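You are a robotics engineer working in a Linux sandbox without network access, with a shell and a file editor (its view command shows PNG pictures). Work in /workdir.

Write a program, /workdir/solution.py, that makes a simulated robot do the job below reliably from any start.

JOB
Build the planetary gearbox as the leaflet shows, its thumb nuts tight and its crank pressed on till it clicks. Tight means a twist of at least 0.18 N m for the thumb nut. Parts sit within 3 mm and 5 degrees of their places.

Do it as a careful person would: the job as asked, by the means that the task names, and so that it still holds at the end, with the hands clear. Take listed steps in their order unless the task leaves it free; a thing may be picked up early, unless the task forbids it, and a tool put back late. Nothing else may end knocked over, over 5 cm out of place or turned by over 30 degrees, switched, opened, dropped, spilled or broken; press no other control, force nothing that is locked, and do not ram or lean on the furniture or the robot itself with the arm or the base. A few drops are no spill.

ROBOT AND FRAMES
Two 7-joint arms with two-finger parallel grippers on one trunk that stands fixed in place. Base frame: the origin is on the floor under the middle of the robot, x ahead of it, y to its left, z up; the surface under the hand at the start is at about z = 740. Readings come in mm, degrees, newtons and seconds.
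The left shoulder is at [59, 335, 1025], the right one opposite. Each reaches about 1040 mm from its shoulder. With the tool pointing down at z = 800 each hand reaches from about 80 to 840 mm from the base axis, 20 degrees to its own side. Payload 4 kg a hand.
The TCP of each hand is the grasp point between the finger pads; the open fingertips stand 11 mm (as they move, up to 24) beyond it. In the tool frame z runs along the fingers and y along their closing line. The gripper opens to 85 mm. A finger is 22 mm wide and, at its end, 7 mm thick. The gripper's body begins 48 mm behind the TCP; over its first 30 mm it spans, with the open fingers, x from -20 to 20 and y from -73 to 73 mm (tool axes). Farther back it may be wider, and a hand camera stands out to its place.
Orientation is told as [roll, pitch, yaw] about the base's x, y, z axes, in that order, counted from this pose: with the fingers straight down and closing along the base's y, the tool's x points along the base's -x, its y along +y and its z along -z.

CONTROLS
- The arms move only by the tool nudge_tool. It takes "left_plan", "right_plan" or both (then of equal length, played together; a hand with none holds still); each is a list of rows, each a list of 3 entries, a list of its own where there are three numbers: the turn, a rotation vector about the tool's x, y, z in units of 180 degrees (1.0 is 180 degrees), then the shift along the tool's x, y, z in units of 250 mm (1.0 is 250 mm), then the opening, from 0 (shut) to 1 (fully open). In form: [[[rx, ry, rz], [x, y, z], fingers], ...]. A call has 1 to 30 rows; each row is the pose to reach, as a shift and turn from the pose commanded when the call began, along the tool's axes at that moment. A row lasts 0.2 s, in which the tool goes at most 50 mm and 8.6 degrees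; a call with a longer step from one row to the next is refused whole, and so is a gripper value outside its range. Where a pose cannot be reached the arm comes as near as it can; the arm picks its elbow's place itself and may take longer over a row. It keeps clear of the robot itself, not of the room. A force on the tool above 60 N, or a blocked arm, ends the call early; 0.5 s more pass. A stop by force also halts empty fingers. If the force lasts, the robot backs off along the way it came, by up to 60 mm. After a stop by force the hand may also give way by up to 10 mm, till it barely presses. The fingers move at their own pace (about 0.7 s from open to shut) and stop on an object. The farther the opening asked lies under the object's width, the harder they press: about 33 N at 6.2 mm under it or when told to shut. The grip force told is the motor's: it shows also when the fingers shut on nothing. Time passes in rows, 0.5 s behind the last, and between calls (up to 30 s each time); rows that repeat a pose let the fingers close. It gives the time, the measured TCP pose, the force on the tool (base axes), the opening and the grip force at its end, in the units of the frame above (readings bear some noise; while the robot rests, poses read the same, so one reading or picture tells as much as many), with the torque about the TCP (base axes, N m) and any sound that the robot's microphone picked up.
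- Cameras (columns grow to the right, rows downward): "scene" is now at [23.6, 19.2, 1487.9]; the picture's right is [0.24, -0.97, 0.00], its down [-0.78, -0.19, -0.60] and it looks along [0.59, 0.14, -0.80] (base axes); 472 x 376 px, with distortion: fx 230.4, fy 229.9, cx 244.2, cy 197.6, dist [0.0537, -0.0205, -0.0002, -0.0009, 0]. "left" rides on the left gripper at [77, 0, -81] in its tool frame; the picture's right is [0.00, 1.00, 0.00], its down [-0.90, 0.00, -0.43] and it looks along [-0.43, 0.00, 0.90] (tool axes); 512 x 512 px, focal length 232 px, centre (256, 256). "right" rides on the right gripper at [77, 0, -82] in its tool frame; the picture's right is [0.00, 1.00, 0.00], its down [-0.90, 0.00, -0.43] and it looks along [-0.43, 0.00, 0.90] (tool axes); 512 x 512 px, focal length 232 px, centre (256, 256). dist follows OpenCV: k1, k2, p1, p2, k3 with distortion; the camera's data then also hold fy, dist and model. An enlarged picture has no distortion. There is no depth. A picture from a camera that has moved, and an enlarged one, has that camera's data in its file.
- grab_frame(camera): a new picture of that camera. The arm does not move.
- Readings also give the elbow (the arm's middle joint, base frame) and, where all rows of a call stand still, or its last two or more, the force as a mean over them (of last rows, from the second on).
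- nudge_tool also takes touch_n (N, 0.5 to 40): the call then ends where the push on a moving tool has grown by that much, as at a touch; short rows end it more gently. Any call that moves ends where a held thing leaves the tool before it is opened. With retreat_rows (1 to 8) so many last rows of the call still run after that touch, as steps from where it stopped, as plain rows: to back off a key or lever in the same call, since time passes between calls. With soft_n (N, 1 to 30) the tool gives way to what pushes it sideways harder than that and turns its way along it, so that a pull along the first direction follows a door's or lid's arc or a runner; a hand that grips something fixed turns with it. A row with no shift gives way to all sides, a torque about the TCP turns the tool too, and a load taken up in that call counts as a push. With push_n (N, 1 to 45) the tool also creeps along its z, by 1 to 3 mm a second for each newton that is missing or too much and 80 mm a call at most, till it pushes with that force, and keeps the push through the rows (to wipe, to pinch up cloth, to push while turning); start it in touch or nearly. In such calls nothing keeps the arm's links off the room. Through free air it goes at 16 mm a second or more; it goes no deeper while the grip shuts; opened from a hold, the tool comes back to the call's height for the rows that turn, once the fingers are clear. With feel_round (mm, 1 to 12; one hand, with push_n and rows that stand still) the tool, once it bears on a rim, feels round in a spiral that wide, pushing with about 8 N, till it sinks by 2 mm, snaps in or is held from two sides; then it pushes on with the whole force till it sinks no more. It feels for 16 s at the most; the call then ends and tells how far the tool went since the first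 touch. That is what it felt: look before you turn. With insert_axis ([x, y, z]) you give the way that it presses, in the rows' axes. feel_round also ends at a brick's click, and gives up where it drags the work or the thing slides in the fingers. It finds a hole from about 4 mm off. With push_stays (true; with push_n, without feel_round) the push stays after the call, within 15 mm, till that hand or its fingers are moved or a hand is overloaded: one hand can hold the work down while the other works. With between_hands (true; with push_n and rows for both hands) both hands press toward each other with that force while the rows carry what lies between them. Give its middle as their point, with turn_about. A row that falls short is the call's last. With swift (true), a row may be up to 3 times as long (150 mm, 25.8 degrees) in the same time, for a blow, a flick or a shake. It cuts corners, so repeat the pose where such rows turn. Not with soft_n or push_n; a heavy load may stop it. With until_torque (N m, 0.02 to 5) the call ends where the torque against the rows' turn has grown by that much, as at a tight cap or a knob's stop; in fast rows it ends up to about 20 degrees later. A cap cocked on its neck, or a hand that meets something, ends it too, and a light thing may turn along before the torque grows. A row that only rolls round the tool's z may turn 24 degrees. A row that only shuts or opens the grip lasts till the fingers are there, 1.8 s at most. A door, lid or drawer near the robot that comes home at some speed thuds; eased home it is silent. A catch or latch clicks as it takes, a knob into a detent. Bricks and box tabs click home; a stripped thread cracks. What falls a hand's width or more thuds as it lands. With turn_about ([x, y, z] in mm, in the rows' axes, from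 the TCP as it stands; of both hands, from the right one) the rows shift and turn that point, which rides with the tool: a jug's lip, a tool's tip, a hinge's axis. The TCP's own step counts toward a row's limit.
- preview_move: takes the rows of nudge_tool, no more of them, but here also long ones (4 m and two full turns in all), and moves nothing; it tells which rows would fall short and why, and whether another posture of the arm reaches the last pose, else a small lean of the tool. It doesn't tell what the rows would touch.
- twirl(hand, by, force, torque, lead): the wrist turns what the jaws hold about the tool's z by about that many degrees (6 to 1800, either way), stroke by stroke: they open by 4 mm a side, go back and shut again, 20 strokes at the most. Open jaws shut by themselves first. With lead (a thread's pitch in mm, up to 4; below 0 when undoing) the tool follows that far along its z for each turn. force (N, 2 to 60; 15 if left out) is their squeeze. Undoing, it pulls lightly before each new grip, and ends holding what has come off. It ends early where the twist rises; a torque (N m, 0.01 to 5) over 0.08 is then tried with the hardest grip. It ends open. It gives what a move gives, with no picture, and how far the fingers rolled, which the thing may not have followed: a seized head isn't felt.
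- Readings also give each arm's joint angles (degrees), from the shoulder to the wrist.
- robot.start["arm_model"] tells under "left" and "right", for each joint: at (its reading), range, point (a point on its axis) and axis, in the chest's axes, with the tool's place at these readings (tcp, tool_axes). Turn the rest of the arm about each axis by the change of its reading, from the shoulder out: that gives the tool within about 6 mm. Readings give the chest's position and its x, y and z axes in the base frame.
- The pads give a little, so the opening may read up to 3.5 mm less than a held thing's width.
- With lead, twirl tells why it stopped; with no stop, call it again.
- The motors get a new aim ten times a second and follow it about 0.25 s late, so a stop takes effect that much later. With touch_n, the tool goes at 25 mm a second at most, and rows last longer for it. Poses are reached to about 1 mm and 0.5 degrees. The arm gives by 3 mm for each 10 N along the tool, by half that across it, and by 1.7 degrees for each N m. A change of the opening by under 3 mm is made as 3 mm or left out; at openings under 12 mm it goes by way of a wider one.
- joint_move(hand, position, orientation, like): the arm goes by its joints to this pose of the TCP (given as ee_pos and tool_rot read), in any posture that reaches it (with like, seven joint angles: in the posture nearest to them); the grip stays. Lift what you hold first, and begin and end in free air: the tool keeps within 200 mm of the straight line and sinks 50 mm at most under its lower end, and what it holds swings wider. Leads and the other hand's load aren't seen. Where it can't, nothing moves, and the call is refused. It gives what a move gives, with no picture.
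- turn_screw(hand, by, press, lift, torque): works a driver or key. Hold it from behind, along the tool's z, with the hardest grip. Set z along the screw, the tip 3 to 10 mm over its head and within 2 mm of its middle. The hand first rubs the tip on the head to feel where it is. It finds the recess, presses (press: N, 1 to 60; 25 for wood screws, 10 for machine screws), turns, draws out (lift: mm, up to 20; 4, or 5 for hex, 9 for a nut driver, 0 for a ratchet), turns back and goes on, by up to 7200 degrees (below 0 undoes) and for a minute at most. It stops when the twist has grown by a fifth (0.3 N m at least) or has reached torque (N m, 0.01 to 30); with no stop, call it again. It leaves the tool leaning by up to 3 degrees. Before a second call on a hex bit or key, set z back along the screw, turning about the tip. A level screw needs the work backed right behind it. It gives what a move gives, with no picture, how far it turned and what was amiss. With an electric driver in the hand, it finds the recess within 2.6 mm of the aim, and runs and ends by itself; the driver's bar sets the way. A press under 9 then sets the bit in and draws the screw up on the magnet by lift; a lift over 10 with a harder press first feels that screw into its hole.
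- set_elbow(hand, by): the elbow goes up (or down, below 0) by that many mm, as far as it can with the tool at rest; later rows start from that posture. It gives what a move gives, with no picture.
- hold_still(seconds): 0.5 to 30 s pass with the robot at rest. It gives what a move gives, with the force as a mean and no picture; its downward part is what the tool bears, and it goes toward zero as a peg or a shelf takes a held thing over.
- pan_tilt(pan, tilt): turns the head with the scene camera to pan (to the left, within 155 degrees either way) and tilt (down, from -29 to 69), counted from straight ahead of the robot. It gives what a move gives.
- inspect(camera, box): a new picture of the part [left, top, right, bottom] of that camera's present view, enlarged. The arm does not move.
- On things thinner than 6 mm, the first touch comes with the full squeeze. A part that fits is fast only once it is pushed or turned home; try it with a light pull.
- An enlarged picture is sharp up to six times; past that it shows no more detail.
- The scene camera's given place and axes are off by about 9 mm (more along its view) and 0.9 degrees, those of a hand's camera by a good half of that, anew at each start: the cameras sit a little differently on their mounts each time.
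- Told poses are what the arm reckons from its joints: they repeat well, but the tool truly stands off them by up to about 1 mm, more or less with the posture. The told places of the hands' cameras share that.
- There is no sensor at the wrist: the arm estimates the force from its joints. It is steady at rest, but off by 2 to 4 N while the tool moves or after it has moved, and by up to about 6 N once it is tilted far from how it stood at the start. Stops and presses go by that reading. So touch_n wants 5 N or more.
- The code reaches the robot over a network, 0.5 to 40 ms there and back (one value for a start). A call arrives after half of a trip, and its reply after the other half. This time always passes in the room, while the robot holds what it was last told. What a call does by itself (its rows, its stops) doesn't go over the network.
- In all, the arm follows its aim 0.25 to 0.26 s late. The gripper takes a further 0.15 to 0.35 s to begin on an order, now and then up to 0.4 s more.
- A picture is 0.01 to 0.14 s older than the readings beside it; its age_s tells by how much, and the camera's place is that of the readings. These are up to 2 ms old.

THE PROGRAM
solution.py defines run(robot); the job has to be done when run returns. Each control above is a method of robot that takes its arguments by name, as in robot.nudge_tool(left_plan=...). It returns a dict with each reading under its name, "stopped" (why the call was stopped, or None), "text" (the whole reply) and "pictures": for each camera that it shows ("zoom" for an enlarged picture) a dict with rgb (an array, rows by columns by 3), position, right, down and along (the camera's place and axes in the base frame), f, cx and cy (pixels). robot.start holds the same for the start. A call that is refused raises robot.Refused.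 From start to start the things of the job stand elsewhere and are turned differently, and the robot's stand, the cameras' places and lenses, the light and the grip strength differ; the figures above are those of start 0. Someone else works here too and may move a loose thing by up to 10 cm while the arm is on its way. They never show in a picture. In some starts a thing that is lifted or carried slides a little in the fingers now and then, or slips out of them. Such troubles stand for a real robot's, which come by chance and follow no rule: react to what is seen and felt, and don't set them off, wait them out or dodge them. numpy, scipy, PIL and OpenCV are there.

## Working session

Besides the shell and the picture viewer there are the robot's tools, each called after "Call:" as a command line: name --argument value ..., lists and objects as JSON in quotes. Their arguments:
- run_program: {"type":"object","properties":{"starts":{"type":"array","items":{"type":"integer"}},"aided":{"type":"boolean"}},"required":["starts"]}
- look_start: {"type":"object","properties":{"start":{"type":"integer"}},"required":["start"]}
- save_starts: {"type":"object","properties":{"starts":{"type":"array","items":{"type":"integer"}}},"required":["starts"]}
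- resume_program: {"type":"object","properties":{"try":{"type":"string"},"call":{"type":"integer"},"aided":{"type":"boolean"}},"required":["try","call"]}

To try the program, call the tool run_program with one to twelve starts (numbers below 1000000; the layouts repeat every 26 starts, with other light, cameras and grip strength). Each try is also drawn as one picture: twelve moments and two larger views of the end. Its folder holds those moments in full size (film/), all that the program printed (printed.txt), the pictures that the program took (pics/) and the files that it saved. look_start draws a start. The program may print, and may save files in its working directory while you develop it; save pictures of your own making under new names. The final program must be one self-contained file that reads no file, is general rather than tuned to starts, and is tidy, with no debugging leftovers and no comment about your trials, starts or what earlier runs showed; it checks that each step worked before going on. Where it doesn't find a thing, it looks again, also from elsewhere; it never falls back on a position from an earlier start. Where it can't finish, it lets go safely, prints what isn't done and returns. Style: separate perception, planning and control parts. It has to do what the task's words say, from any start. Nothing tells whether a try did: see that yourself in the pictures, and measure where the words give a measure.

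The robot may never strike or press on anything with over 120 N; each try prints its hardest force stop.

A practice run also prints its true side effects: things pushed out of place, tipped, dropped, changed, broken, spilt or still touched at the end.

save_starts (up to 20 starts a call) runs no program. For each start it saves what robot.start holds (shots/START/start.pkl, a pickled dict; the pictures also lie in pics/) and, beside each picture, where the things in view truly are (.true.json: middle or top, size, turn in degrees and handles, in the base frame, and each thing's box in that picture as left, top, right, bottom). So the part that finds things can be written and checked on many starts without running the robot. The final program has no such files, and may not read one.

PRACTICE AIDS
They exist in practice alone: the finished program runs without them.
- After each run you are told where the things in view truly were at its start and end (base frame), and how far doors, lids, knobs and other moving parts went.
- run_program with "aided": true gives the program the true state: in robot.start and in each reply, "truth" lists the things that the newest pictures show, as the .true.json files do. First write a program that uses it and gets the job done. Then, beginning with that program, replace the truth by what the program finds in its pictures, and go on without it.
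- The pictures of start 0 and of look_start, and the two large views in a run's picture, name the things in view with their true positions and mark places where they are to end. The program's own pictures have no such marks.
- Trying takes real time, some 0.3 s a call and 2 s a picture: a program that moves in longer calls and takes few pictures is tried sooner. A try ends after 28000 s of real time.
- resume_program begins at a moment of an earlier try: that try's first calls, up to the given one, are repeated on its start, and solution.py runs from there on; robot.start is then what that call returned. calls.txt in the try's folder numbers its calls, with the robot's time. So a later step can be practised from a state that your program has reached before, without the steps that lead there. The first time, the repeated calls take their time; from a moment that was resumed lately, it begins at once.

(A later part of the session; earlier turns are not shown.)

```bash
cd /workdir && cat src/a_head.py src/c_kit.py
```

```text
"""Builds the planetary gearbox of the leaflet.

The file has five parts: geometry, the shapes of the kit, perception, planning and control;
the job at the end ties them together. Lengths are in mm, angles in degrees, forces in N.
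"""
import contextlib
import functools
import itertools
import math

import cv2
import numpy as np
from scipy import ndimage, optimize
from scipy.spatial.transform import Rotation


# ======================================================================================
# Geometry
# ======================================================================================

TABLE_Z = 740.0
UP = np.array([0.0, 0.0, 1.0])
TOOL_DOWN = np.diag([-1.0, 1.0, -1.0])


def turn(axis, angle):
    """Rotation matrix about an axis."""
    axis = np.asarray(axis, float)
    return Rotation.from_rotvec(axis / np.linalg.norm(axis) * angle, degrees=True).as_matrix()


def rotation_vector(matrix):
    return Rotation.from_matrix(matrix).as_rotvec(degrees=True)


def angle_between(a, b):
    """Angle of the turn that takes one rotation matrix to another."""
    return float(np.linalg.norm(rotation_vector(a.T @ b)))


def wrap(angle, period=360.0):
    return (angle + period / 2) % period - period / 2


def heading(angle):
    """Level unit vector at an angle from the x axis."""
    return np.array([math.cos(math.radians(angle)), math.sin(math.radians(angle)), 0.0])


def bearing_of(vector):
    return math.degrees(math.atan2(vector[1], vector[0]))


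def level_distance(a, b):
    return math.hypot(a[0] - b[0], a[1] - b[1])


class Pose:
    """A rigid placement: rotation matrix R and origin p."""

    def __init__(self, p=(0.0, 0.0, 0.0), R=None):
        self.p = np.array(p, float)
        self.R = np.eye(3) if R is None else np.array(R, float)

    @staticmethod
    def upright(p, yaw=0.0):
        return Pose(p, turn(UP, yaw))

    def __matmul__(self, other):
        return Pose(self.apply(other.p), self.R @ other.R)

    def apply(self, points):
        return np.asarray(points, float) @ self.R.T + self.p

    def local(self, points):
        return (np.asarray(points, float) - self.p) @ self.R

    def inverse(self):
        return Pose(-self.R.T @ self.p, self.R.T)

    def shifted(self, shift):
        return Pose(self.p + shift, self.R)

    def raised(self, height):
        return self.shifted(UP * height)

    def turned(self, rotation, about=None):
        about = self.p if about is None else np.asarray(about, float)
        return Pose(about + rotation @ (self.p - about), rotation @ self.R)

    @property
    def yaw(self):
        return math.degrees(math.atan2(self.R[1, 0] - self.R[0, 1], self.R[0, 0] + self.R[1, 1]))

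    @property
    def lean(self):
        """Angle of the z axis from the vertical."""
        return math.degrees(math.acos(np.clip(self.R[2, 2], -1, 1)))



def attitude(facing, tilt=(0.0, 0.0, 0.0)):
    """Tool axes with the camera's side facing one way, and the fingers tilted by a level rotation vector."""
    return Rotation.from_rotvec(tilt, degrees=True).as_matrix() @ turn(UP, facing + 180) @ TOOL_DOWN


def split_attitude(axes):
    """The facing and the tilt that attitude() takes to give these tool axes."""
    axis = np.cross(-UP, axes[:, 2])
    sine = np.linalg.norm(axis)
    tilt = axis / max(sine, 1e-9) * math.degrees(math.atan2(sine, -axes[2, 2]))
    return bearing_of(Rotation.from_rotvec(-tilt, degrees=True).apply(axes[:, 0])), tilt


def tilt_toward(direction, angle):
    """The tilt that swings the fingertips toward a direction."""
    return heading(direction - 90) * angle


def upright_axes(axes):
    """The nearest axes whose z is vertical."""
    return turn(UP, Pose(R=axes).yaw)


# ======================================================================================
# The kit and the hand. Each part's origin is on its axis, at its underside.
# ======================================================================================

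POST_ANGLES, POST_CIRCLE = (90, 210, 330), 62.0
PIN_ANGLES, PIN_CIRCLE = (30, 150, 270), 30.0
PLATE_TOP = 10.0
CRANK_ARM, CRANK_CAP = 36.0, 13.9


def tube(outer, inner, height, chamfer=0.5, lead_in=0.5, bottom=0.0):
    return [(inner + lead_in, bottom), (outer - chamfer, bottom), (outer, bottom + chamfer), (outer, height - chamfer),
            (outer - chamfer, height), (inner + lead_in, height), (inner, height - lead_in), (inner, bottom + lead_in)]


def pin(radius, bottom, top, tip):
    return [(0, bottom), (radius, bottom), (radius, top - 1.6), (tip, top), (0, top)]


def around(radius, angles):
    return [radius * heading(angle)[:2] for angle in angles]


def gear_teeth(bottom, top):
    return Prism(toothed_outline([(12.1, 2.0), (13.4, 2.2), (15.0, 2.05), (17.2, 0.66)], 12), bottom, top)


def base_shape():
    corners = ((1, 1, 0), (-1, 1, 90), (-1, -1, 180), (1, -1, 270))
    plate = np.vstack([circle(12, 64 * x, 8 + 60 * y, start, start + 90, 7) for x, y, start in corners])
    shaft = [(0, PLATE_TOP), (5.9, PLATE_TOP), (5.9, 15.9), (5.0, 16.7), (3.9, 16.7), (3.9, 38.6), (2.7, 40.3), (0, 40.3)]
    posts = [Lathe(pin(2.85, PLATE_TOP, 64.2, 1.9), at) for at in around(POST_CIRCLE, POST_ANGLES)]
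    return Shape([Prism(plate, 0, PLATE_TOP), Lathe(shaft), *posts], 0.8)


def bearing_shape():
    seals = [(circle(radius), z) for radius in (8.0, 12.17) for z in (0, 8)]
    return Shape([Lathe(tube(14, 6.1, 8))], 0.6, seals)


def carrier_shape():
    arm = np.vstack([[(10, -8.85)], circle(8.85, PIN_CIRCLE, 0, -90, 90, 9), [(10, 8.85)]])
    return Shape([Lathe([(6.7, 0), (18.7, 0), (18.7, 11), (6.7, 11)])]
                 + [Prism(turned_outline(arm, angle), 0, 10.6) for angle in PIN_ANGLES]
                 + [Lathe(pin(3.8, 10.6, 35, 2.65), at) for at in around(PIN_CIRCLE, PIN_ANGLES)], 0.8)


def bush_shape():
    return Shape([Lathe([(4.1, 0), (9, 0), (9, 1.2), (8.7, 1.5), (6, 1.5), (6, 21.2), (5.55, 21.7), (4.4, 21.7), (4.1, 21.3)])], 0.5)


def planet_shape():
    return Shape([Lathe(tube(10.5, 6.15, 21.3)), gear_teeth(2.3, 10.1)], 0.6)


def sun_hexagon():
    return [Prism(circle(5.35, count=6), 39.9, 47.6), Prism(circle(4.15, count=6), 47.6, 49)]


def sun_shape():
    steps = [(0, 0), (11.2, 0), (11.2, 19), (9, 19), (9, 23.5), (5.7, 23.5), (5.7, 39.9), (0, 39.9)]
    return Shape([Lathe(steps), gear_teeth(4.1, 11.4), *sun_hexagon()], 0.6)


def ring_shape():
    gaps = turned_outline(toothed_outline([(42.6, 2.85), (47.8, 0.75)], 36), 5)
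    lugs = [Lathe([(3.25, 0), (9, 0), (9, 26.9), (3.25, 26.9)], at) for at in around(POST_CIRCLE, POST_ANGLES)]
    return Shape([Prism(circle(55.1, count=180), 16, 26.9, [gaps]), *lugs], 1.2)


def spacer_shape():
    return Shape([Lathe(tube(7.5, 3.25, 12, lead_in=1.0))], 0.5)


def bridge_shape():
    arm = [(16, -7), (56, -7), (56, 7), (16, 7)]
    hub = [(7.1, 0), (19, 0), (19, 7.5), (15, 7.5), (14.2, 6.5), (14.2, 3), (7.1, 3)]
    return Shape([Lathe(hub)] + [Prism(turned_outline(arm, angle), 0, 7.2) for angle in POST_ANGLES]
                 + [Lathe([(3.3, 0), (9.5, 0), (9.5, 7.2), (3.3, 7.2)], at) for at in around(POST_CIRCLE, POST_ANGLES)], 1.0)


def nut_shape():
    knurl = np.vstack([turned_outline([(13, 0), 11.9 * heading(7.5)[:2]], 15 * i) for i in range(24)])
    return Shape([Prism(knurl, 4.1, 14.5, [circle(3.3)]), Lathe([(3, 0), (6, 0), (6, 4.1), (3, 4.1)])], 0.6)


def crank_shape():
    arm = np.vstack([[(7, -6.2)], circle(6.2, CRANK_ARM, 0, -90, 90, 13), [(7, 6.2)]])
    hub = Prism(circle(9.9), 0, 11, [circle(6.3, count=6)])
    cap = Lathe([(0, 11), (9.9, 11), (9.9, CRANK_CAP), (0, CRANK_CAP)])
    handle = Lathe([(0, 9.8), (5.5, 9.8), (6.75, 12), (6.75, 29.6), (5.5, 31.8), (0, 31.8)], (CRANK_ARM, 0))
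    return Shape([hub, cap, Prism(arm, 0, 9.8), handle], 0.6, [(circle(9.9), 10.8)])


class Grip:
    """A place to pinch a part: a point of it, how far the fingertips may pass that point, and the closing line.

    With no closing line given, any line across the part's axis will do.
    """

    def __init__(self, point, depth, width, closing=None):
        self.point, self.depth, self.width, self.closing = np.asarray(point, float), depth, width, closing


def arm_grips(angles, radius, height, depth, width, across=90):
    return [Grip(radius * heading(a) + height * UP, depth, width, heading(a + across)) for a in angles]


class Kind:
    """A kind of part.

    period: the turn after which it looks the same; None where it is round.
    tumbles: the turns about its x axis that lead from standing upright to its other ways of lying.
    droop: how far its x axis then slopes down.
    """

    def __init__(self, name, shape, colours, period, grips, tumbles=(), spare_grips=(), droop=0.0):
        self.name, self.shape, self.colours, self.period = name, shape, colours.split(), period
        self.grips, self.spare_grips, self.tumbles, self.droop = grips, list(spare_grips), tumbles, droop
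        self.radius = float(np.hypot(*shape.points[:, :2].T).max())
        self.height = float(shape.points[:, 2].max())
        self.outline_turns = (period or 0) > 60

    def tumbled(self, tumble, yaw):
        """The part's axes in one of its ways of lying."""
        return turn(UP, yaw) @ turn((0, 1, 0), self.droop if tumble else 0) @ turn((1, 0, 0), tumble)

    def resting(self, axes, spot, level=TABLE_Z):
        """The pose with these axes in which the part lies on a level with its middle over a spot."""
        x, y = np.subtract(spot[:2], (axes @ self.shape.middle)[:2])
        return Pose([x, y, level - (self.shape.points @ axes[2]).min()], axes)


BASE = Kind("base", base_shape(), "grey", 360,
            [Grip((0, 0, 30), 10, 7.8)] + [Grip((*at, 61), 3, 5.7) for at in around(POST_CIRCLE, POST_ANGLES)])
BEARING = Kind("bearing", bearing_shape(), "blue", None, [Grip((0, 0, 5.8), 4, 28)], (90,))
CARRIER = Kind("carrier", carrier_shape(), "teal", 120, arm_grips(PIN_ANGLES, 29, 7, 5, 18))
BUSH = Kind("bush", bush_shape(), "yellow", None, [Grip((0, 0, 16), 8, 12)], (98, 180))
PLANET = Kind("planet gear", planet_shape(), "orange", 30, [Grip((0, 0, 17.5), 4.5, 21)], (90, 124, 180))
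SUN = Kind("sun gear", sun_shape(), "yellow", 60, [Grip((0, 0, 33), 7, 11.8)], (108,))
RING = Kind("ring gear", ring_shape(), "white", 120, arm_grips(POST_ANGLES, 56.7, 23, 7, 28.6, across=0))
SPACER = Kind("spacer", spacer_shape(), "steel white", None, [Grip((0, 0, 9), 6, 15)], (90,))
BRIDGE = Kind("bridge", bridge_shape(), "blue", 120, arm_grips(POST_ANGLES, 34, 5.2, 3.5, 14))
NUT = Kind("thumb nut", nut_shape(), "black", 15, [Grip((0, 0, 11), 6, 25.8)], (90, 180))
CRANK = Kind("crank", crank_shape(), "red", 360, [Grip((0, 0, 9), 6, 19.8, heading(90))], (90, -90),
             [Grip((CRANK_ARM, 0, 24), 5, 13.5), Grip((0, 0, 7), 7, 14, UP)], droop=5.0)
KINDS = (BASE, BEARING, CARRIER, BUSH, PLANET, SUN, RING, SPACER, BRIDGE, NUT, CRANK)
SUN_HEXAGON = Shape(sun_hexagon(), 0.3)

WRIST_LENGTH = 309.5


def rectangle(half_width, near, far):
    return [(-half_width, near), (half_width, near), (half_width, far), (-half_width, far)]


FINGER = Shape([Prism(rectangle(11, 0, 7), -38, 0), Prism(rectangle(7.5, 7, 13.5), -40, -6),
                Prism(rectangle(15, 0, 33), -62, -40), Prism(rectangle(20, -8, 45), -80, -62)], 3.0)


def fingertip(opening):
    """How far the fingertips stand beyond the TCP."""
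    return float(np.interp(opening, (20, 30, 40, 50, 70, 85), (24.1, 23.4, 22.4, 20.8, 16.0, 10.6)))


def finger_solids(tool, opening):
    return [(FINGER, tool @ Pose.upright([0, side * opening / 2, fingertip(opening)], 90 - 90 * side)) for side in (1, -1)]


def box_points(low, high, spacing):
    """Points on the faces of a box."""
    lines = [np.linspace(a, b, math.ceil((b - a) / spacing) + 1) for a, b in zip(low, high)]
    points = np.stack(np.meshgrid(*lines), -1).reshape(-1, 3)
    return points[((points == low) | (points == high)).any(1)]


@functools.cache
def hand_points(opening):
    """Points on the fingers, and on the rest of the hand and the wrist, in the tool's frame."""
    side, tip = opening / 2, fingertip(opening)
    finger = np.vstack([box_points((-11, side, tip - 38), (11, side + 7, tip), 3.0),
                        box_points((-7.5, side + 7, tip - 40), (7.5, side + 13.5, tip - 6), 4.0)])
    knuckle = max(side + 33, 60 + opening / 4)
    body = [box_points((-14, -side - 33, tip - 62), (14, side + 33, tip - 42), 6.0),
            box_points((-19, -(side + 33 + knuckle) / 2, -62), (19, (side + 33 + knuckle) / 2, tip - 62), 8.0),
            box_points((-19, -min(knuckle, 75), -95), (19, min(knuckle, 75), -55), 8.0),
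            box_points((-58, -17, -124), (-33, 17, -83), 9.0),
            box_points((65, -16, -118), (99, 16, -83), 9.0),
            box_points((35, -45, -175), (80, 45, -130), 12.0)]
    body += [np.c_[circle(40 if z > -160 else 48, count=20), np.full(20, z)] for z in range(-98, -360, -15)]
    body = np.vstack(body)
    between = (np.abs(body[:, 1]) < side - 3) & (body[:, 2] > -48)
    return np.vstack([finger, finger * [1, -1, 1]]), body[~between]


class Step:
    """One part of the leaflet, and its seat in the base's frame.

    entry: the height of its underside at which it meets the tip of its shaft, pin or post.
    short: how far above its seat the lowering ends, where a thread begins or the fingers can't follow.
    wiggle: how far it may be twisted either way if it sticks.
    """

    def __init__(self, label, kind, spot, height, entry, yaw=0.0, short=0.0, wiggle=0.0):
        self.label, self.kind, self.short, self.wiggle = label, kind, short, wiggle
        self.seat, self.travel = Pose.upright([*spot, height], yaw), entry - height


def steps_at(kind, radius, angles, *heights, **options):
    return [Step(f"{kind.name} {number}", kind, spot, *heights, **options) for number, spot in enumerate(around(radius, angles), 1)]


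AXIS = (0.0, 0.0)
LEAFLET = [
    Step("lower bearing", BEARING, AXIS, 10, 40),
    Step("carrier", CARRIER, AXIS, 11.5, 40, wiggle=3),
    *steps_at(BUSH, PIN_CIRCLE, PIN_ANGLES, 22.7, 46.5),
    *steps_at(PLANET, PIN_CIRCLE, PIN_ANGLES, 24.5, 46.5, yaw=15),
    Step("sun gear", SUN, AXIS, 22.7, 40, wiggle=4),
    Step("ring gear", RING, AXIS, 10, 64),
    *steps_at(SPACER, POST_CIRCLE, POST_ANGLES, 37, 64),
    Step("bridge", BRIDGE, AXIS, 49, 72),
    Step("upper bearing", BEARING, AXIS, 53, 72, short=2.2),
    *steps_at(NUT, POST_CIRCLE, POST_ANGLES, 57, 64, short=6.3),
    Step("crank", CRANK, AXIS, 62.6, 72, wiggle=12),
]
CRANK_HOME = 61.3
```

```bash
cd /workdir && cat src/f_plan.py
```

```text
# ======================================================================================
# Planning: what lies where, what an arm can reach, grasps and routes
# ======================================================================================

UPPER_ARM, FOREARM = 420.7, 314.4
CRUISE_Z = TABLE_Z + 86.0
ROOM_NEEDED, ROOM_ENOUGH = 1.2, 7.0
EASY_REACH, LONGEST_PULL = 688.0, 42.0


def wrist_state(shoulder, tool):
    """With the elbow up: the wrist's distance from the shoulder, its bend, and its roll from mid-range."""
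    span = tool.apply([0, 0, -WRIST_LENGTH]) - shoulder
    stretch = float(np.linalg.norm(span))
    along = span / stretch
    upward = UP - along * along[2]
    ahead = (UPPER_ARM ** 2 - FOREARM ** 2 + stretch ** 2) / (2 * stretch)
    elbow = along * ahead + upward / np.linalg.norm(upward) * math.sqrt(max(UPPER_ARM ** 2 - ahead ** 2, 0))
    forearm = (span - elbow) @ tool.R
    return stretch, math.degrees(math.atan2(math.hypot(*forearm[:2]), forearm[2])), bearing_of(forearm)


def reaches(arm, tool):
    stretch, bend, roll = wrist_state(arm.shoulder, tool)
    own_side = tool.apply([0, 0, -WRIST_LENGTH])[1] * np.sign(arm.shoulder[1])
    return 290 <= stretch <= 724 and 15 <= bend <= 110 and abs(roll) <= 152 and own_side > -170


def straight_way(arm, start, goal, step=45.0, turn_step=8.0):
    """Poses on the straight way to a goal, rolling the wrist through the middle of its range."""
    (facing, tilt), (end_facing, end_tilt) = split_attitude(start.R), split_attitude(goal.R)
    swing = wrap(end_facing - facing)
    roll = wrist_state(arm.shoulder, goal)[2] - wrist_state(arm.shoulder, start)[2]
    swing += 360 * round((roll - swing) / 360)
    count = math.ceil(max(np.linalg.norm(goal.p - start.p) / step, math.hypot(swing, *(end_tilt - tilt)) / turn_step, 1))
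    return [Pose(start.p + share * (goal.p - start.p), attitude(facing + share * swing, tilt + share * (end_tilt - tilt)))
            for share in np.arange(1, count + 1) / count]


class Gearbox(Thing):
    """The base with the parts that are on it so far; their poses are in the base's frame."""

    def __init__(self, pose):
        self.fitted = {}
        super().__init__(self.as_kind(), pose)

    def as_kind(self):
        members = [(BASE.shape, Pose())] + [thing.solid for thing in self.fitted.values()]
        return Kind("gearbox", Group(members), "grey", 360, BASE.grips)

    def put(self, step, pose):
        self.fitted[step] = Thing(step.kind, pose)
        self.kind = self.as_kind()

    def turn_of(self, kind):
        """How far the carrier or the sun stands turned from how the leaflet shows it."""
        return next((wrap(thing.pose.yaw, kind.period) for thing in self.parts(kind)), 0.0)

    def seat_for(self, step):
        """Where a step's part belongs, as the carrier and the gears stand now."""
        seat, carrier = step.seat, self.turn_of(CARRIER)
        if step.kind in (BUSH, PLANET):
            seat = Pose.upright(turn(UP, carrier) @ seat.p, seat.yaw - 2 * carrier)
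        elif step.kind is SUN:
            strays = [wrap(thing.pose.yaw - fitted.seat.yaw + 2 * carrier, PLANET.period)
                      for fitted, thing in self.fitted.items() if thing.kind is PLANET]
            seat = Pose.upright(seat.p, 4 * carrier - np.mean(strays))
        elif step.kind is CRANK:
            seat = Pose.upright(seat.p, 4 * carrier + wrap(self.turn_of(SUN) - 4 * carrier, SUN.period))
        return self.pose @ seat

    def refit(self, picture, others):
        """Sees where the gearbox stands and how its carrier is turned; False if it isn't there."""
        shape = self.kind.shape
        for reach, turns in ((4, 1.5), (14, 7.5)):
            pose, _ = search_pose(shape, self.pose, picture, shift_grid(reach, 0.6 + reach / 20), steps_within(turns, 1.5), others)
            pose, support = fit_pose(shape, pose, [picture], (2, 2, 1, 0.15, 0.15, 2), 1.2, others, about=UP * 40)
            if support > 0.52:
                self.pose = Pose.upright(pose.apply(UP * 40) - UP * 40, pose.yaw)
                turning = self.parts(CARRIER, BUSH, PLANET)
                if turning:
                    still = [(thing.kind.shape, pose @ thing.pose) for thing in self.fitted.values() if thing not in turning]
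                    group, cover = Group(thing.solid for thing in turning), [(BASE.shape, pose), *still, *others]
                    self.turn_parts(turning, fit_carrier(group, pose, picture, cover))
                return True
        return False

    def parts(self, *kinds):
        return [thing for thing in self.fitted.values() if thing.kind in kinds]

    def turn_parts(self, things, angle):
        """Notes that some parts have turned about the shaft."""
        for thing in things:
            thing.pose = Pose.upright((0, 0, 0), angle) @ thing.pose
        self.kind = self.as_kind()

    def crank(self, angle):
        """Notes that the sun has been turned; the planets roll round it in the ring."""
        for planet in self.parts(PLANET):
            planet.pose = planet.pose.turned(turn(UP, -0.75 * angle))
        self.turn_parts(self.parts(CARRIER, BUSH, PLANET), angle / 4)
        self.turn_parts(self.parts(SUN), angle)


class Bench:
    """All that is known of the table: loose parts, the gearbox and the obstacles."""

    def __init__(self):
        self.things, self.gearbox, self.obstacles = [], None, ObstacleMap()

    @property
    def everything(self):
        return self.things + [self.gearbox] * (self.gearbox is not None)

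    def take_in(self, overviews):
        """Adds what the pictures show. Of two sightings of one place, the better one stands."""
        kinds = [self.gearbox.kind if kind is BASE and self.gearbox else kind for kind in KINDS]
        sightings = sorted((thing for view in overviews for thing in view.parts(kinds)), key=lambda thing: -thing.rating)
        kept = []
        for thing in sightings:
            if not any(self.same_place(thing, other) for other in kept) \
                    and (thing.rating > 0.6 or not any(view.rules_out(thing) for view in overviews)):
                kept.append(thing)
        bases = [thing for thing in kept if thing.kind.colours == BASE.colours and thing.rating > 0.5]
        if bases:
            self.gearbox = self.gearbox or Gearbox(bases[0].pose)
            self.gearbox.pose = bases[0].pose
        loose = [thing for thing in kept if thing.kind.colours != BASE.colours and not self.is_on_base(thing.middle)]
        self.things = loose + [old for old in self.things if not any(self.same_place(old, thing) for thing in loose)
                               and not any(view.rules_out(old) for view in overviews)]
        for view in overviews:
            self.obstacles.carve(view, [thing.solid for thing in self.everything if thing.rating > 0.5])

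    @staticmethod
    def same_place(first, second):
        return level_distance(first.middle, second.middle) < 0.6 * (first.kind.radius + second.kind.radius) \
            if first.kind is second.kind else level_distance(first.middle, second.middle) < 12

    def is_on_base(self, point):
        return self.gearbox is not None and BASE.shape.distance(self.gearbox.pose.local([[*point[:2], TABLE_Z + 5]]))[0] < 0

    def loose(self, kind):
        """The best seen parts of a kind, as many as are still to be fitted."""
        return sorted((thing for thing in self.things if thing.kind is kind), key=lambda thing: -thing.rating)[:self.needed(kind)]

    def needed(self, kind):
        return sum(step.kind is kind and step not in self.gearbox.fitted for step in LEAFLET)

    def lacks(self, kind):
        return sum(thing.rating > 0.45 for thing in self.loose(kind)) < self.needed(kind)

    def room(self, points, without=None):
        """The distance from the points to all but the table top and one thing, up to what is enough."""
        room = min(self.obstacles.room(points) - 2, ROOM_ENOUGH)
        for thing in self.everything:
            shape = thing.kind.shape
            near = points[((points - thing.middle) ** 2).sum(1) < (shape.radius + ROOM_ENOUGH) ** 2]
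            if thing is not without and len(near):
                room = min(room, float(shape.distance(thing.pose.local(near)).min()))
        return room

    def room_for_hand(self, tools, opening, without=None):
        fingers, body = hand_points(round(opening))
        body = np.vstack([tool.apply(body) for tool in tools])
        points = np.vstack([body] + [tool.apply(fingers) for tool in tools])
        return min(self.room(points[points[:, 2] < TABLE_Z + ObstacleMap.CEILING], without), body[:, 2].min() - TABLE_Z - 6)


class Grasp:
    """The tool's pose in a part's frame, and the width between the fingers."""

    def __init__(self, tool, width):
        self.tool, self.width = tool, width
        self.opening, self.release = width + 12, width + 7


def closing_lines(grip, pose):
    """The level lines along which the fingers can close on a grip."""
    axis = pose.R[:, 2]
    if grip.closing is None and abs(axis[2]) > 0.94:
        return [heading(bearing_of(pose.R[:, 0]) + angle) for angle in np.arange(7.5, 360, 15)]
    line = np.cross(axis, UP) if grip.closing is None else pose.R @ grip.closing
    return [heading(bearing_of(line)), -heading(bearing_of(line))] if abs(line[2]) < 0.25 else []


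def fits_round(kind, tool, width, poses):
    """Whether the fingers keep off the rest of a part, and off the table that it lies on in each of the poses."""
    fingers = tool.apply(hand_points(round(width + 2))[0])
    return all(pose.apply(fingers)[:, 2].min() > pose.apply(kind.shape.points)[:, 2].min() + 1.3 for pose in poses) \
        and kind.shape.distance(fingers).min() > 0.3


def grasps_of(thing, grips, tilt=0.0, tumble=0.0):
    """The deepest grasp for each closing line. The hand is tilted about that line, and may then tumble the part about it."""
    to_part = thing.pose.inverse()
    for grip in grips:
        holds = [(depth, offset) for depth in np.linspace(grip.depth, 2.2, 4) for offset in (0, 3.5, -3.5, 7, -7)]
        holds = sorted(holds, key=lambda hold: abs(hold[1]) / 3 - hold[0]) if tilt else holds[::5]
        for line in closing_lines(grip, thing.pose):
            along = turn(line, tilt) @ -UP
            axes = np.array([np.cross(line, along), line, along]).T
            poses = [thing.pose, thing.pose.turned(turn(line, tumble))]
            for depth, offset in holds:
                tool = to_part @ Pose(thing.pose.apply(grip.point) - axes @ [offset, 0, fingertip(grip.width) - depth], axes)
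                if fits_round(thing.kind, tool, grip.width, poses):
                    yield Grasp(tool, grip.width)
                    break


def hover_for(tool, lowest):
    """The pose behind a tool pose, along its fingers, at which a point now at the given height is at cruising height."""
    return tool.shifted(tool.R[:, 2] * max(CRUISE_Z - lowest, 25.0) / tool.R[2, 2])


def room_to_come(bench, arm, grasp, pose, kind, opening, without=None):
    """The room that the hand has on its way to a part in a pose; below zero if it is out of reach."""
    tool = pose @ grasp.tool
    hover = hover_for(tool, pose.apply(kind.shape.points)[:, 2].min())
    if not (reaches(arm, tool) and reaches(arm, hover)):
        return -math.inf
    way = [tool] if tool.R[2, 2] < -0.999 else straight_way(arm, hover, tool, step=20)
    return bench.room_for_hand(way, opening, without)


def comfort(arm, tool):
    """A small penalty for a wrist that is rolled far."""
    return abs(wrist_state(arm.shoulder, tool)[2]) / 200


def like_poses(kind, pose):
    """The poses in which a part looks the same."""
    return [pose @ Pose.upright((0, 0, 0), angle) for angle in np.arange(0, 360, kind.period or 15)]


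def nearest_like(kind, pose, yaw):
    """The pose in which a part looks the same and which is turned most nearly to a yaw."""
    return Pose.upright(pose.p, yaw + (wrap(pose.yaw - yaw, kind.period) if kind.period else 0))


def best_seating(bench, arm, grasp, step, seat):
    """Of the like poses on a seat, the one that leaves the hand most room; and that room."""
    ranked = []
    for pose in like_poses(step.kind, seat):
        tool = pose.raised(step.short) @ grasp.tool
        if reaches(arm, tool) and reaches(arm, hover_for(tool, pose.p[2] + step.short)):
            room = bench.room_for_hand([tool], grasp.release)
            ranked.append((room - comfort(arm, tool), room, pose))
    _, room, pose = max(ranked, key=lambda entry: entry[0], default=(0, -math.inf, seat))
    return pose, room


def plan_direct(bench, arm, thing, step):
    """A grasp from straight above with which a standing part can be taken and seated, or None."""
    if thing.pose.lean > 10:
        return None
    kind, ranked, at_seat = thing.kind, [], {}
    for score, grasp in ranked_grasps(bench, arm, thing, grasps_of(thing, kind.grips)):
        alike = grasp if kind.outline_turns else round(bearing_of(grasp.tool.R[:, 1]) % (kind.period or 15))
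        if alike not in at_seat:
            at_seat[alike] = best_seating(bench, arm, grasp, step, bench.gearbox.seat_for(step))[1]
        if at_seat[alike] > -5:
            ranked.append((score + 2 * at_seat[alike], grasp))
    return max(ranked, key=lambda entry: entry[0])[1] if ranked else None


def free_poses(bench, thing, axes_list, near):
    """Poses with the given axes on bare table with room round them, beginning near a point."""
    spots = [(x, y) for x in range(330, 660, 40) for y in range(-240, 560, 40)]
    reach = thing.kind.shape.radius + 32
    patch = np.c_[np.vstack([circle(r, count=24) for r in np.linspace(4, reach, 6)]), np.full(144, TABLE_Z + 5)]
    for spot in sorted(spots, key=lambda spot: level_distance(spot, near)):
        points = patch + [*spot, 0]
        if bench.obstacles.is_bare(points) and bench.room(points, without=thing) > 5:
            yield [thing.kind.resting(axes, spot) for axes in axes_list]


def plan_setting_down(bench, arm, thing, grasp, axes_list, near, handy=lambda thing: True):
    """A free pose that the hand can bring a part to and in which it lies handy, or None."""
    for poses in itertools.islice(free_poses(bench, thing, axes_list, near), 40):
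        for pose in sorted(poses, key=lambda pose: comfort(arm, pose @ grasp.tool)):
            if room_to_come(bench, arm, grasp, pose, thing.kind, grasp.opening, without=thing) > 5 and handy(Thing(thing.kind, pose)):
                return pose
    return None


def all_yaws(axes, yaws=range(0, 360, 30)):
    return [turn(UP, yaw) @ axes for yaw in yaws]


def ranked_grasps(bench, arm, thing, grasps):
    rooms = [(room_to_come(bench, arm, grasp, thing.pose, thing.kind, grasp.opening, without=thing), grasp) for grasp in grasps]
    return sorted(((room - comfort(arm, thing.pose @ grasp.tool), grasp) for room, grasp in rooms if room >= ROOM_NEEDED),
                  key=lambda entry: -entry[0])


def righting_grasps(bench, arm, thing):
    """Grasps that turn a lying part up to stand, or an upturned one onto its side, each with the axes that it then has."""
    lean = thing.pose.lean
    turn_by = lean if lean < 150 else 180 - thing.kind.tumbles[0]
    for share, sign in itertools.product((0.5, 0.42, 0.58), (1, -1)):
        grasps = grasps_of(thing, thing.kind.spare_grips + thing.kind.grips, -sign * share * turn_by, sign * turn_by)
        for _, grasp in ranked_grasps(bench, arm, thing, grasps)[:4]:
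            axes = turn((thing.pose @ grasp.tool).R[:, 1], sign * turn_by) @ thing.pose.R
            if abs(Pose(R=axes).lean - (lean - turn_by)) < 12:
                yield grasp, upright_axes(axes) if lean < 150 else axes


def is_handy(bench, arms, thing):
    """Whether the first arm reaches a standing part from straight above, or one of the arms can right a lying one."""
    if thing.pose.lean > 10:
        return any(next(righting_grasps(bench, arm, thing), None) for arm in arms)
    return level_distance(thing.middle, arms[0].shoulder) + thing.kind.radius < EASY_REACH


def plan_righting(bench, arms, thing, near):
    """An arm, a grasp and a free pose that bring a lying part nearer to standing; or None."""
    for arm in arms:
        for grasp, axes in itertools.islice(righting_grasps(bench, arm, thing), 6):
            pose = plan_setting_down(bench, arm, thing, grasp, all_yaws(axes), near, functools.partial(is_handy, bench, arms))
            if pose:
                return arm, grasp, pose
    return None


def plan_fetching(bench, arms, thing, near):
    """An arm, a grasp and a free pose that bring a part, as it lies, to where it is handy; or None."""
    options = []
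    for tilt in (0, 12, 24, 35, 45):
        for arm in arms:
            grasps = [grasp for sign in {tilt, -tilt} for grasp in grasps_of(thing, thing.kind.grips + thing.kind.spare_grips, sign)]
            options += [(room - tilt / 12, arm, grasp) for room, grasp in ranked_grasps(bench, arm, thing, grasps)[:4]]
        if options and max(option[0] for option in options) > ROOM_ENOUGH - 2 - tilt / 12:
            break
    for _, arm, grasp in sorted(options, key=lambda option: -option[0]):
        pose = plan_setting_down(bench, arm, thing, grasp, all_yaws(thing.pose.R), near, functools.partial(is_handy, bench, arms))
        if pose:
            return arm, grasp, pose
    return None


def plan_pull(bench, arm):
    """A short slide of the base that brings its posts into easy reach, and the parts in its way; or None if they are."""
    base = bench.gearbox.pose
    excess = max(level_distance(base.apply([*at, 0]), arm.shoulder) for at in around(POST_CIRCLE, POST_ANGLES)) - EASY_REACH
    if excess < 12:
        return None
    options = []
    for swing in (0, -15, 15, -30, 30):
        shift = heading(bearing_of(arm.shoulder - base.p) + swing) * min(excess / math.cos(math.radians(swing)), LONGEST_PULL)
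        in_way = [thing for thing in bench.things
                  if min(BASE.shape.distance(base.shifted(shift * share).local(thing.points)).min() for share in (0.5, 1)) < 8]
        options.append((shift, in_way))
    return min(options, key=lambda option: len(option[1]))


def plan_route(bench, arm, goal, load_points):
    """Poses that lead to a goal over or round all that is known; load_points are in the tool's frame."""
    def drawn_in(pose, back, rise):
        inward = (arm.shoulder - pose.p) * [1, 1, 0]
        return pose.shifted(inward / np.linalg.norm(inward) * min(back, max(np.linalg.norm(inward) - 380, 0)) + UP * rise)

    best = None
    for back, rise in ((0, 0), (30, 45), (120, 45), (220, 90)):
        stops = [arm.pose, goal] if not rise else [arm.pose, drawn_in(arm.pose, back, rise), drawn_in(goal, back, rise), goal]
        way = [pose for start, end in zip(stops, stops[1:]) for pose in straight_way(arm, start, end)]
        room = bench.room_for_hand(way, arm.opening)
        if len(load_points):
            room = min(room, bench.room(np.vstack([pose.apply(load_points) for pose in way])))
        if room > 4:
            return way
        if best is None or room > best[0] + 0.5:
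            best = room, way
    return best[1]


def camera_over(arm, point, axes, height, offset=(0.0, 0.0)):
    """The tool pose that holds the camera at a height over a point, offset along the tool's x and y."""
    return Pose(np.asarray(point, float) + UP * height + axes[:, :2] @ offset * [1, 1, 0] - axes @ arm.mount.p, axes)


def plan_view(bench, arm, point, height):
    """A pose from which the camera sees a point from above, or None."""
    outward = bearing_of(point - arm.shoulder)
    for tilt, back in ((15, 0), (5, 0), (25, 0), (25, 70), (40, 40), (40, 130), (45, 220)):
        for facing in (0.0, outward):
            tool = camera_over(arm, point, attitude(facing, tilt_toward(facing, tilt)), height, (-back, 0))
            if reaches(arm, tool) and bench.room_for_hand([tool], arm.FULL_OPENING) > 5:
                return tool
    return None


def plan_close_views(bench, arm, point):
    """Poses from which an empty hand sees a point of the gearbox from three sides."""
    outward = bearing_of(point - arm.shoulder)
    tools = [Pose([*point[:2], CRUISE_Z + 40], attitude(outward + swing)) for swing in (0, 110, -110)]
    return [tool for tool in tools if reaches(arm, tool) and bench.room_for_hand([tool], arm.opening) > 5]


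def plan_calibration(bench, arm):
    """Standing parts, each with poses from which to see it from many sides; round parts come first."""
    views = ((0, 200, 0, 0), (0, 190, 130, 0), (0, 320, 10, 110), (-115, 200, 20, -70), (-115, 190, 120, 0),
             (115, 200, 20, 70), (115, 190, 120, 0))
    order = (BEARING, PLANET, BUSH, SPACER, NUT, SUN, CARRIER, BRIDGE, RING)
    standing = [thing for thing in bench.things if thing.kind in order and thing.pose.lean < 5 and thing.rating > 0.45]
    for thing in sorted(standing, key=lambda thing: 60 * order.index(thing.kind) + level_distance(thing.middle, arm.shoulder)):
        outward = bearing_of(thing.middle - arm.shoulder)
        tools = [camera_over(arm, thing.pose.p, attitude(outward + swing), height, offset) for swing, height, *offset in views]
        if all(reaches(arm, tool) for tool in tools) and bench.room_for_hand(tools, arm.FULL_OPENING) > 5:
            yield thing, tools
```

```bash
cd /workdir && cat src/h_job.py
```

```text
# ======================================================================================
# Control: getting about, looking, taking and setting down
# ======================================================================================

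STATIONS = ((420, -210), (720, -210), (570, -50), (400, 130), (570, 130), (740, 130), (570, 290), (720, 450), (420, 450))
FURTHER_STATIONS = ((350, -60), (570, -340), (820, -100), (790, 290), (570, 570), (350, 300))
STAGING = np.array([410.0, 60.0])


class Unfinished(Exception):
    """The job cannot go on."""


class Hands:
    """Both arms at the bench."""

    def __init__(self, robot):
        self.left, self.right = self.arms = Arm(robot, "left"), Arm(robot, "right")
        self.bench = Bench()
        self.working = self.left

    # ---- getting about ----

    def rise(self, arm):
        """Draws a hand back along its fingers to cruising height."""
        if arm.lowest < CRUISE_Z - 5:
            arm.go(arm.pose.shifted(arm.pose.R[:, 2] * (CRUISE_Z - arm.lowest) / arm.pose.R[2, 2]))
            self.check_hold(arm)

    def travel(self, arm, goal):
        """Takes a hand to a goal at cruising height, with the other arm out of the way."""
        if arm is not self.working:
            self.travel(self.working, self.working.rest)
            self.working = arm
        if arm.is_at(goal, 0.1, 0.1):
            return
        self.rise(arm)
        for _ in range(2):
            load = arm.load.points[::7] if arm.load else []
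            stopped = arm.follow(plan_route(self.bench, arm, goal, load)) or arm.go(goal, 45.0)
            self.check_hold(arm)
            if stopped:
                raise Setback(f"the {arm.side} arm was stopped on its way: {stopped}")
            if arm.is_at(goal):
                return
            arm.move(arm.pose.raised(max(TABLE_Z + 230 - arm.pose.p[2], 0)))
            arm.unwind(arm.rest)
        raise Setback(f"the {arm.side} arm fell short of its goal")

    def check_hold(self, arm):
        if arm.load and arm.width < arm.held_width - 4:
            load, arm.load = arm.load, None
            raise Setback(f"the {load.kind.name} slipped out of the fingers", arm.pose.p)

    # ---- looking ----

    def look_over(self, spots, height=370.0):
        """Wide pictures from above the spots, each by the arm that is nearer."""
        views = []
        for spot in spots:
            point = np.array([spot[0], spot[1], TABLE_Z])
            for arm in sorted(self.arms, key=lambda arm: level_distance(point, arm.shoulder)):
                tool = plan_view(self.bench, arm, point, height)
                if tool:
                    self.rise(arm)
                    arm.opening = arm.FULL_OPENING
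                    self.travel(arm, tool)
                    views.append(arm.overview(point))
                    break
        return views

    def calibrate(self, arm):
        """Finds where the camera sits on the hand, by seeing one part from many sides."""
        for thing, tools in itertools.islice(plan_calibration(self.bench, arm), 5):
            sightings = []
            for tool in tools:
                self.travel(arm, tool)
                picture = arm.picture_of(thing.points, 16)
                pose, _ = settle(thing.kind, thing.pose, picture, 14, turns=4)
                pose, support = fit_pose(thing.kind.shape, pose, [picture], (2, 2, 8, 0, 0, 3 if thing.kind.period else 0), 2.0)
                if support > 0.55:
                    sightings.append((arm.pose, picture.camera.local(pose.apply(UP * thing.kind.height))))
            if len(sightings) >= 6:
                mount, miss = calibrate_mount(arm, sightings, TABLE_Z + thing.kind.height)
                if miss < 0.6:
                    arm.mount = mount
                    return
        raise Unfinished(f"the {arm.side} camera could not be checked against a part")

    def survey(self):
        for arm in self.arms:
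            arm.unwind(arm.rest)
        views = self.look_over(STATIONS)
        self.bench.take_in(views)
        for arm in self.arms:
            self.calibrate(arm)
        self.bench = Bench()
        self.bench.take_in(views)
        for spots, height in ((FURTHER_STATIONS, 370), (STATIONS, 430)):
            if self.bench.gearbox is None:
                self.bench.take_in(self.look_over(spots, height))
        if self.bench.gearbox is None:
            raise Unfinished("the base was not found")

    def locate(self, arm, thing):
        """Sees closely where a loose part is."""
        others = [other.solid for other in self.bench.everything
                  if other is not thing and level_distance(other.middle, thing.middle) < other.kind.radius + thing.kind.radius + 40]
        picture = arm.picture_of(thing.points, 8)
        pose, support = settle(thing.kind, thing.pose, picture, 6, 8 if thing.pose.lean < 10 else 16, others)
        if support < 0.48:
            self.bench.things.remove(thing)
            raise Setback(f"the {thing.kind.name} is not where it was", thing.middle)
        thing.pose, thing.rating = pose, 1.0

    def locate_load(self, arm, others=()):
        """Sees how the held part sits in the fingers; returns how far (mm) it has shifted there."""
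        load = arm.load
        expected = arm.pose @ load.pose
        picture = arm.picture_of(expected.apply(load.kind.shape.points), 7)
        pose, support = fit_held(load.kind, expected, picture, others)
        if support < 0.45:
            raise Setback(f"the {load.kind.name} is not seen in the fingers")
        shift = np.linalg.norm(pose.apply(load.kind.shape.points) - expected.apply(load.kind.shape.points), axis=1).max()
        load.pose = arm.pose.inverse() @ (with_hexagon_right(pose, picture) if load.kind is SUN else pose)
        return float(shift)

    def locate_gearbox(self, arm, others=()):
        gearbox = self.bench.gearbox
        picture = arm.picture_of(gearbox.points[gearbox.points[:, 2] > TABLE_Z + PLATE_TOP + 1], 20)
        if arm.load:
            others = [*others, (arm.load.kind.shape, arm.pose @ arm.load.pose)]
        if not gearbox.refit(picture, others):
            raise Setback("the gearbox is not where it was", gearbox.middle)

    # ---- handling ----

    def close_on(self, arm, thing, grasp):
        """Comes down from over a thing that was just seen, and pinches it."""
        tool = thing.pose @ grasp.tool
        if self.bench.room_for_hand([tool], grasp.opening, without=thing) < 0.3:
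            raise Setback(f"there is no room to take the {thing.kind.name} this way")
        back = -tool.R[:, 2]
        if not arm.move(tool.shifted(0.75 * np.linalg.norm(arm.pose.p - tool.p) * back), tool.shifted(6 * back), step=10.0, touch_n=8):
            arm.feel_toward(tool)
        if not arm.is_at(tool, 2.5):
            raise Setback(f"the fingers met something at the {thing.kind.name}", thing.middle)
        arm.set_fingers(0.0)
        if not -3.5 < arm.width - grasp.width < 2.5:
            arm.set_fingers(max(grasp.opening, arm.width + 6))
            raise Setback(f"the fingers missed the {thing.kind.name}", thing.middle)

    def take(self, arm, thing, grasp):
        self.rise(arm)
        arm.opening = grasp.opening
        self.travel(arm, hover_for(thing.pose @ grasp.tool, thing.points[:, 2].min()))
        self.locate(arm, thing)
        self.close_on(arm, thing, grasp)
        held = arm.pose.inverse() @ thing.pose
        held.p[1] = grasp.tool.inverse().p[1]
        arm.load, arm.held_width = Thing(thing.kind, held), arm.width
        self.bench.things.remove(thing)
        self.rise(arm)

    def let_go(self, arm, opening):
        arm.load = None
        arm.set_fingers(opening)
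        hover = hover_for(arm.pose, arm.lowest - 4)
        arm.go(hover)

    def set_down(self, arm, pose):
        """Puts the held part on the table."""
        load = arm.load
        self.travel(arm, hover_for(pose @ load.pose.inverse(), TABLE_Z))
        with contextlib.suppress(Setback):
            self.locate_load(arm)
        tool = pose @ load.pose.inverse()
        back = -tool.R[:, 2]
        if not arm.move(tool.shifted(60 * back).raised(8), tool.raised(8), step=10.0, touch_n=8):
            arm.feel_toward(tool.raised(-3.5), 6)
        self.check_hold(arm)
        released = arm.pose @ load.pose
        if arm.lowest > TABLE_Z + 6:
            self.bench.obstacles.block(released.apply(load.kind.shape.points))
            raise Setback(f"something lies where the {load.kind.name} was to be set down", released.p)
        self.let_go(arm, arm.held_width + 12)
        self.bench.things.append(Thing(load.kind, load.kind.resting(pose.R, released.apply(load.kind.shape.middle))))

    def free_hand(self, arm):
        """Puts whatever a hand holds on a free spot, the way up that it is nearest to."""
        for _ in range(3):
            if arm.load is None:
                return
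            try:
                self.rise(arm)
                thing = Thing(arm.load.kind, arm.pose @ arm.load.pose)
                axes = upright_axes(thing.pose.R) if thing.pose.lean < 35 else thing.pose.R
                grasp = Grasp(arm.load.pose.inverse(), arm.held_width)
                pose = plan_setting_down(self.bench, arm, thing, grasp, all_yaws(axes), STAGING)
                if pose:
                    self.set_down(arm, pose)
            except Setback as setback:
                print(setback)

    def fetch(self, thing):
        """Brings a part a step nearer to standing in easy reach; False if there is no way."""
        plan = thing.pose.lean > 10 and plan_righting(self.bench, self.arms, thing, STAGING) \
            or plan_fetching(self.bench, self.arms, thing, STAGING)
        if plan:
            arm, grasp, pose = plan
            self.take(arm, thing, grasp)
            self.set_down(arm, pose)
        return bool(plan)


# ======================================================================================
# The job
# ======================================================================================

NUT_TORQUE = 0.3
ATTEMPTS = 9


class Builder(Hands):
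    """Follows the leaflet. The left hand assembles; the right one fetches what lies on its side."""

    def bring_base_near(self):
        """Slides the base a little toward the left shoulder, if a post is at the end of the arm's reach."""
        arm, gearbox = self.left, self.bench.gearbox
        pull = plan_pull(self.bench, arm)
        if pull is None:
            return
        shift, in_way = pull
        for thing in in_way:
            if not self.fetch(thing):
                raise Setback(f"the {thing.kind.name} is in the base's way", thing.middle)
        grasps = (ranked_grasps(self.bench, arm, gearbox, grasps_of(gearbox, [grip])) for grip in BASE.grips)
        grasp = next((ranked[0][1] for ranked in grasps if ranked), None)
        if grasp is None:
            return
        arm.opening = grasp.opening
        self.travel(arm, hover_for(gearbox.pose @ grasp.tool, TABLE_Z + 20))
        self.locate_gearbox(arm)
        self.close_on(arm, gearbox, grasp)
        before = arm.pose
        arm.move(before.shifted(shift), step=3.0, touch_n=25)
        self.let_go(arm, grasp.opening)
        gearbox.pose = gearbox.pose.shifted((arm.pose.p - before.p) * [1, 1, 0])
        self.bench.take_in(self.look_over([gearbox.middle]))

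    def make_ready(self, step):
        """A part for the step, and a grasp with which the left hand can take it and seat it."""
        for _ in range(5):
            things = sorted(self.bench.loose(step.kind), key=lambda thing: level_distance(thing.middle, self.left.shoulder))
            things = [thing for thing in things if thing.rating > 0.45] or things
            if not things:
                raise Setback(f"no {step.kind.name} is in sight")
            for thing in things:
                grasp = plan_direct(self.bench, self.left, thing, step)
                if grasp:
                    return thing, grasp
            if not any(self.fetch(thing) for thing in things):
                raise Setback(f"there is no way to take the {step.kind.name}", *(thing.middle for thing in things))
        raise Setback(f"the {step.kind.name} could not be made ready")

    def see_hexagon(self):
        """Sees how the sun's hexagon is turned, while the hand is still empty."""
        arm, gearbox = self.left, self.bench.gearbox
        for view in plan_close_views(self.bench, arm, gearbox.pose.p):
            self.travel(arm, view)
            self.locate_gearbox(arm)
            sun = gearbox.pose @ gearbox.parts(SUN)[0].pose
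            angle, support = fit_hexagon(sun, arm.picture_of(sun.apply(SUN_HEXAGON.points), 10))
            if support > 0.45:
                gearbox.turn_parts(gearbox.parts(SUN), angle)
                return

    def aim(self, step, patient):
        """Brings the held part over its seat and looks at both; returns the tool pose that seats it."""
        arm, gearbox = self.left, self.bench.gearbox
        grasp = Grasp(arm.load.pose.inverse(), arm.held_width)
        pose, _ = best_seating(self.bench, arm, grasp, step, gearbox.seat_for(step))
        self.travel(arm, hover_for(pose @ grasp.tool, pose.p[2]))
        if self.locate_load(arm) > 2.5 and patient:
            raise Setback(f"the {step.kind.name} has slid in the fingers")
        self.locate_gearbox(arm)
        pose = nearest_like(step.kind, gearbox.seat_for(step), (arm.pose @ arm.load.pose).yaw)
        if step.kind is SUN:
            pose, _ = best_seating(self.bench, arm, Grasp(arm.load.pose.inverse(), arm.held_width), step, pose)
        return pose @ arm.load.pose.inverse()

    def lower(self, step, tool):
        """Lowers the held part along its pin, feeling its way; True once it is down."""
        arm = self.left
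        axis = (tool @ arm.load.pose).p
        arm.go(tool.raised(max(arm.pose.p[2] - tool.p[2], step.travel + 12)))
        arm.move(tool.raised(step.travel + 9), tool.raised(step.travel + 3.5), step=10.0, touch_n=8)
        for force, twist in ((8, 0), (11, 0), (11, 1), (11, -1), (14, 0)):
            self.check_hold(arm)
            turned = tool.turned(turn(UP, twist * step.wiggle), axis)
            arm.feel_toward(turned.raised(step.short - force / 2 + 2.5), force)
            self.check_hold(arm)
            above = arm.pose.p[2] - tool.p[2]
            if above > max(step.travel - 2, step.short + 1.6) and force > 8:
                arm.push(10, feel_round=3.5)
                above = arm.pose.p[2] - tool.p[2]
            if above < step.short + 1.6:
                self.check_hold(arm)
                return True
            if above < step.travel - 2:
                tool = tool.shifted((arm.pose.p - turned.p) * [1, 1, 0])
        return False

    def seat(self, step, patient):
        """Puts the held part on its seat, and sees that it is there before the fingers open."""
        arm, gearbox = self.left, self.bench.gearbox
        for _ in range(2):
            if self.lower(step, self.aim(step, patient)):
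                self.locate_load(arm, [gearbox.solid])
                self.locate_gearbox(arm)
                held, seat = arm.pose @ arm.load.pose, gearbox.seat_for(step)
                if held.p[2] - seat.p[2] < step.short + 3 and level_distance(held.p, seat.p) < 3:
                    return
            self.rise(arm)
        raise Setback(f"the {step.kind.name} does not go onto its seat", gearbox.middle)

    def turn_crank_home(self):
        """Turns the held crank, and the gears with it, to stand as the leaflet shows."""
        arm, gearbox = self.left, self.bench.gearbox
        crank = arm.pose @ arm.load.pose
        before = arm.pose
        goal = before.turned(turn(UP, wrap(gearbox.pose.yaw - crank.yaw)), crank.p)
        arm.follow(straight_way(arm, before, goal, turn_step=3.0), until_torque=0.6)
        gearbox.crank(rotation_vector(arm.pose.R @ before.R.T)[2])

    def tighten(self):
        """Runs the held nut down its post and nips it up; True if the twist rose to the torque."""
        arm = self.left
        arm.load = None
        for _ in range(4):
            if arm.twirl(1800, NUT_TORQUE):
                arm.twirl(25, NUT_TORQUE + 0.05)
                return True
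        return False

    def see_on_seat(self, step, views=()):
        """Looks, from several sides if need be, for a part on its pin; True if it is there.

        It then counts as fitted if it sits right, and as loose if it has to be seated anew.
        """
        arm, gearbox = self.left, self.bench.gearbox
        for view in [*views, *plan_close_views(self.bench, arm, gearbox.seat_for(step).p)]:
            self.travel(arm, view)
            self.locate_gearbox(arm, [(step.kind.shape, gearbox.seat_for(step))])
            seat = gearbox.seat_for(step)
            picture = arm.picture_of(seat.apply(step.kind.shape.points), 14)
            seen, support = fit_on_pin(step.kind, seat, step.travel, picture, [gearbox.solid])
            if support > 0.55:
                out_of_mesh = step.kind is PLANET and abs(wrap(seen.yaw - seat.yaw, PLANET.period)) > 5
                if seen.p[2] - seat.p[2] > 2.2 or seen.lean > 4 or out_of_mesh:
                    self.bench.things.append(Thing(step.kind, seen))
                else:
                    gearbox.put(step, gearbox.pose.inverse() @ Pose.upright(seat.p, seen.yaw))
                return True
        return False

    def press_crank(self):
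        """Presses the crank's hub with the shut fingertips till it clicks."""
        arm, gearbox = self.left, self.bench.gearbox
        axes = min((attitude(gearbox.pose.yaw + side) for side in (90, -90)), key=lambda axes: comfort(arm, Pose(gearbox.middle, axes)))
        home = UP * (CRANK_HOME + CRANK_CAP + fingertip(0))
        arm.opening = 0.0
        self.travel(arm, Pose(gearbox.pose.apply(home), axes).raised(35))
        self.locate_gearbox(arm)
        tool = Pose(gearbox.pose.apply(home), axes)
        arm.move(tool.raised(30), tool.raised(7), step=10.0, touch_n=8)
        arm.feel_toward(tool.raised(-2), 6)
        for force in (18, 26, 32, 38, 44):
            if not self.has_clicked and arm.is_at(tool, 5):
                arm.push(force)
        arm.go(tool.raised(30))
        if not self.has_clicked:
            raise Setback("the crank did not click", gearbox.middle)

    @property
    def has_clicked(self):
        return any("snap" in sound or "click" in sound for sound in self.left.sounds)

    def fit(self, step, patient):
        arm = self.left
        self.bring_base_near()
        if step.kind is CRANK:
            self.see_hexagon()
        thing, grasp = self.make_ready(step)
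        self.take(arm, thing, grasp)
        arm.sounds.clear()
        self.seat(step, patient)
        if step.kind is CRANK:
            self.turn_crank_home()
        tight = step.kind is not NUT or self.tighten()
        self.let_go(arm, max(grasp.release, arm.width))
        if not self.see_on_seat(step, [arm.pose]):
            raise Setback(f"the {step.kind.name} is not on its seat", self.bench.gearbox.middle)
        if step not in self.bench.gearbox.fitted:
            raise Setback(f"the {step.kind.name} does not sit right")
        if not tight:
            raise Unfinished(f"{step.label} did not get tight")

    def recover(self, step, setback):
        """Frees the hands, and looks again till the step's parts are known once more."""
        for arm in self.arms:
            self.free_hand(arm)
            if arm.load:
                raise Unfinished(f"there is no place to put the {arm.load.kind.name} down")
        if setback.places:
            self.bench.take_in(self.look_over(setback.places))
        if self.bench.lacks(step.kind) and step not in self.bench.gearbox.fitted:
            self.see_on_seat(step)
        for spots in (STATIONS, FURTHER_STATIONS):
            if self.bench.lacks(step.kind):
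                self.bench.take_in(self.look_over(spots))

    def persist(self, step, action, done):
        """Tries an action again and again, recovering from each setback, till it is done."""
        setback = None
        for attempt in range(ATTEMPTS):
            try:
                if setback:
                    self.recover(step, setback)
                if not done():
                    action(attempt)
                if done():
                    return
            except Setback as trouble:
                setback = trouble
                print(f"{step.label}: {setback}")
        raise Unfinished(f"{step.label}: {setback}")

    def build(self):
        self.survey()
        fitted = self.bench.gearbox.fitted
        for step in LEAFLET:
            self.persist(step, lambda attempt: self.fit(step, patient=attempt < 3), lambda: step in fitted)
        self.persist(LEAFLET[-1], lambda attempt: self.press_crank(), lambda: self.has_clicked)

    def withdraw(self):
        for arm in self.arms:
            self.free_hand(arm)
        with contextlib.suppress(Setback):
            self.travel(self.working, self.working.rest)


def run(robot):
    builder = Builder(robot)
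    try:
        builder.build()
        print("The gearbox is built.")
    except (Unfinished, Setback) as reason:
        fitted = builder.bench.gearbox.fitted if builder.bench.gearbox else ()
        missing = [step.label for step in LEAFLET if step not in fitted] or ["pressing the crank home"]
        print(f"Stopped, because {reason}. Not done: {', '.join(missing)}.")
    builder.withdraw()
```

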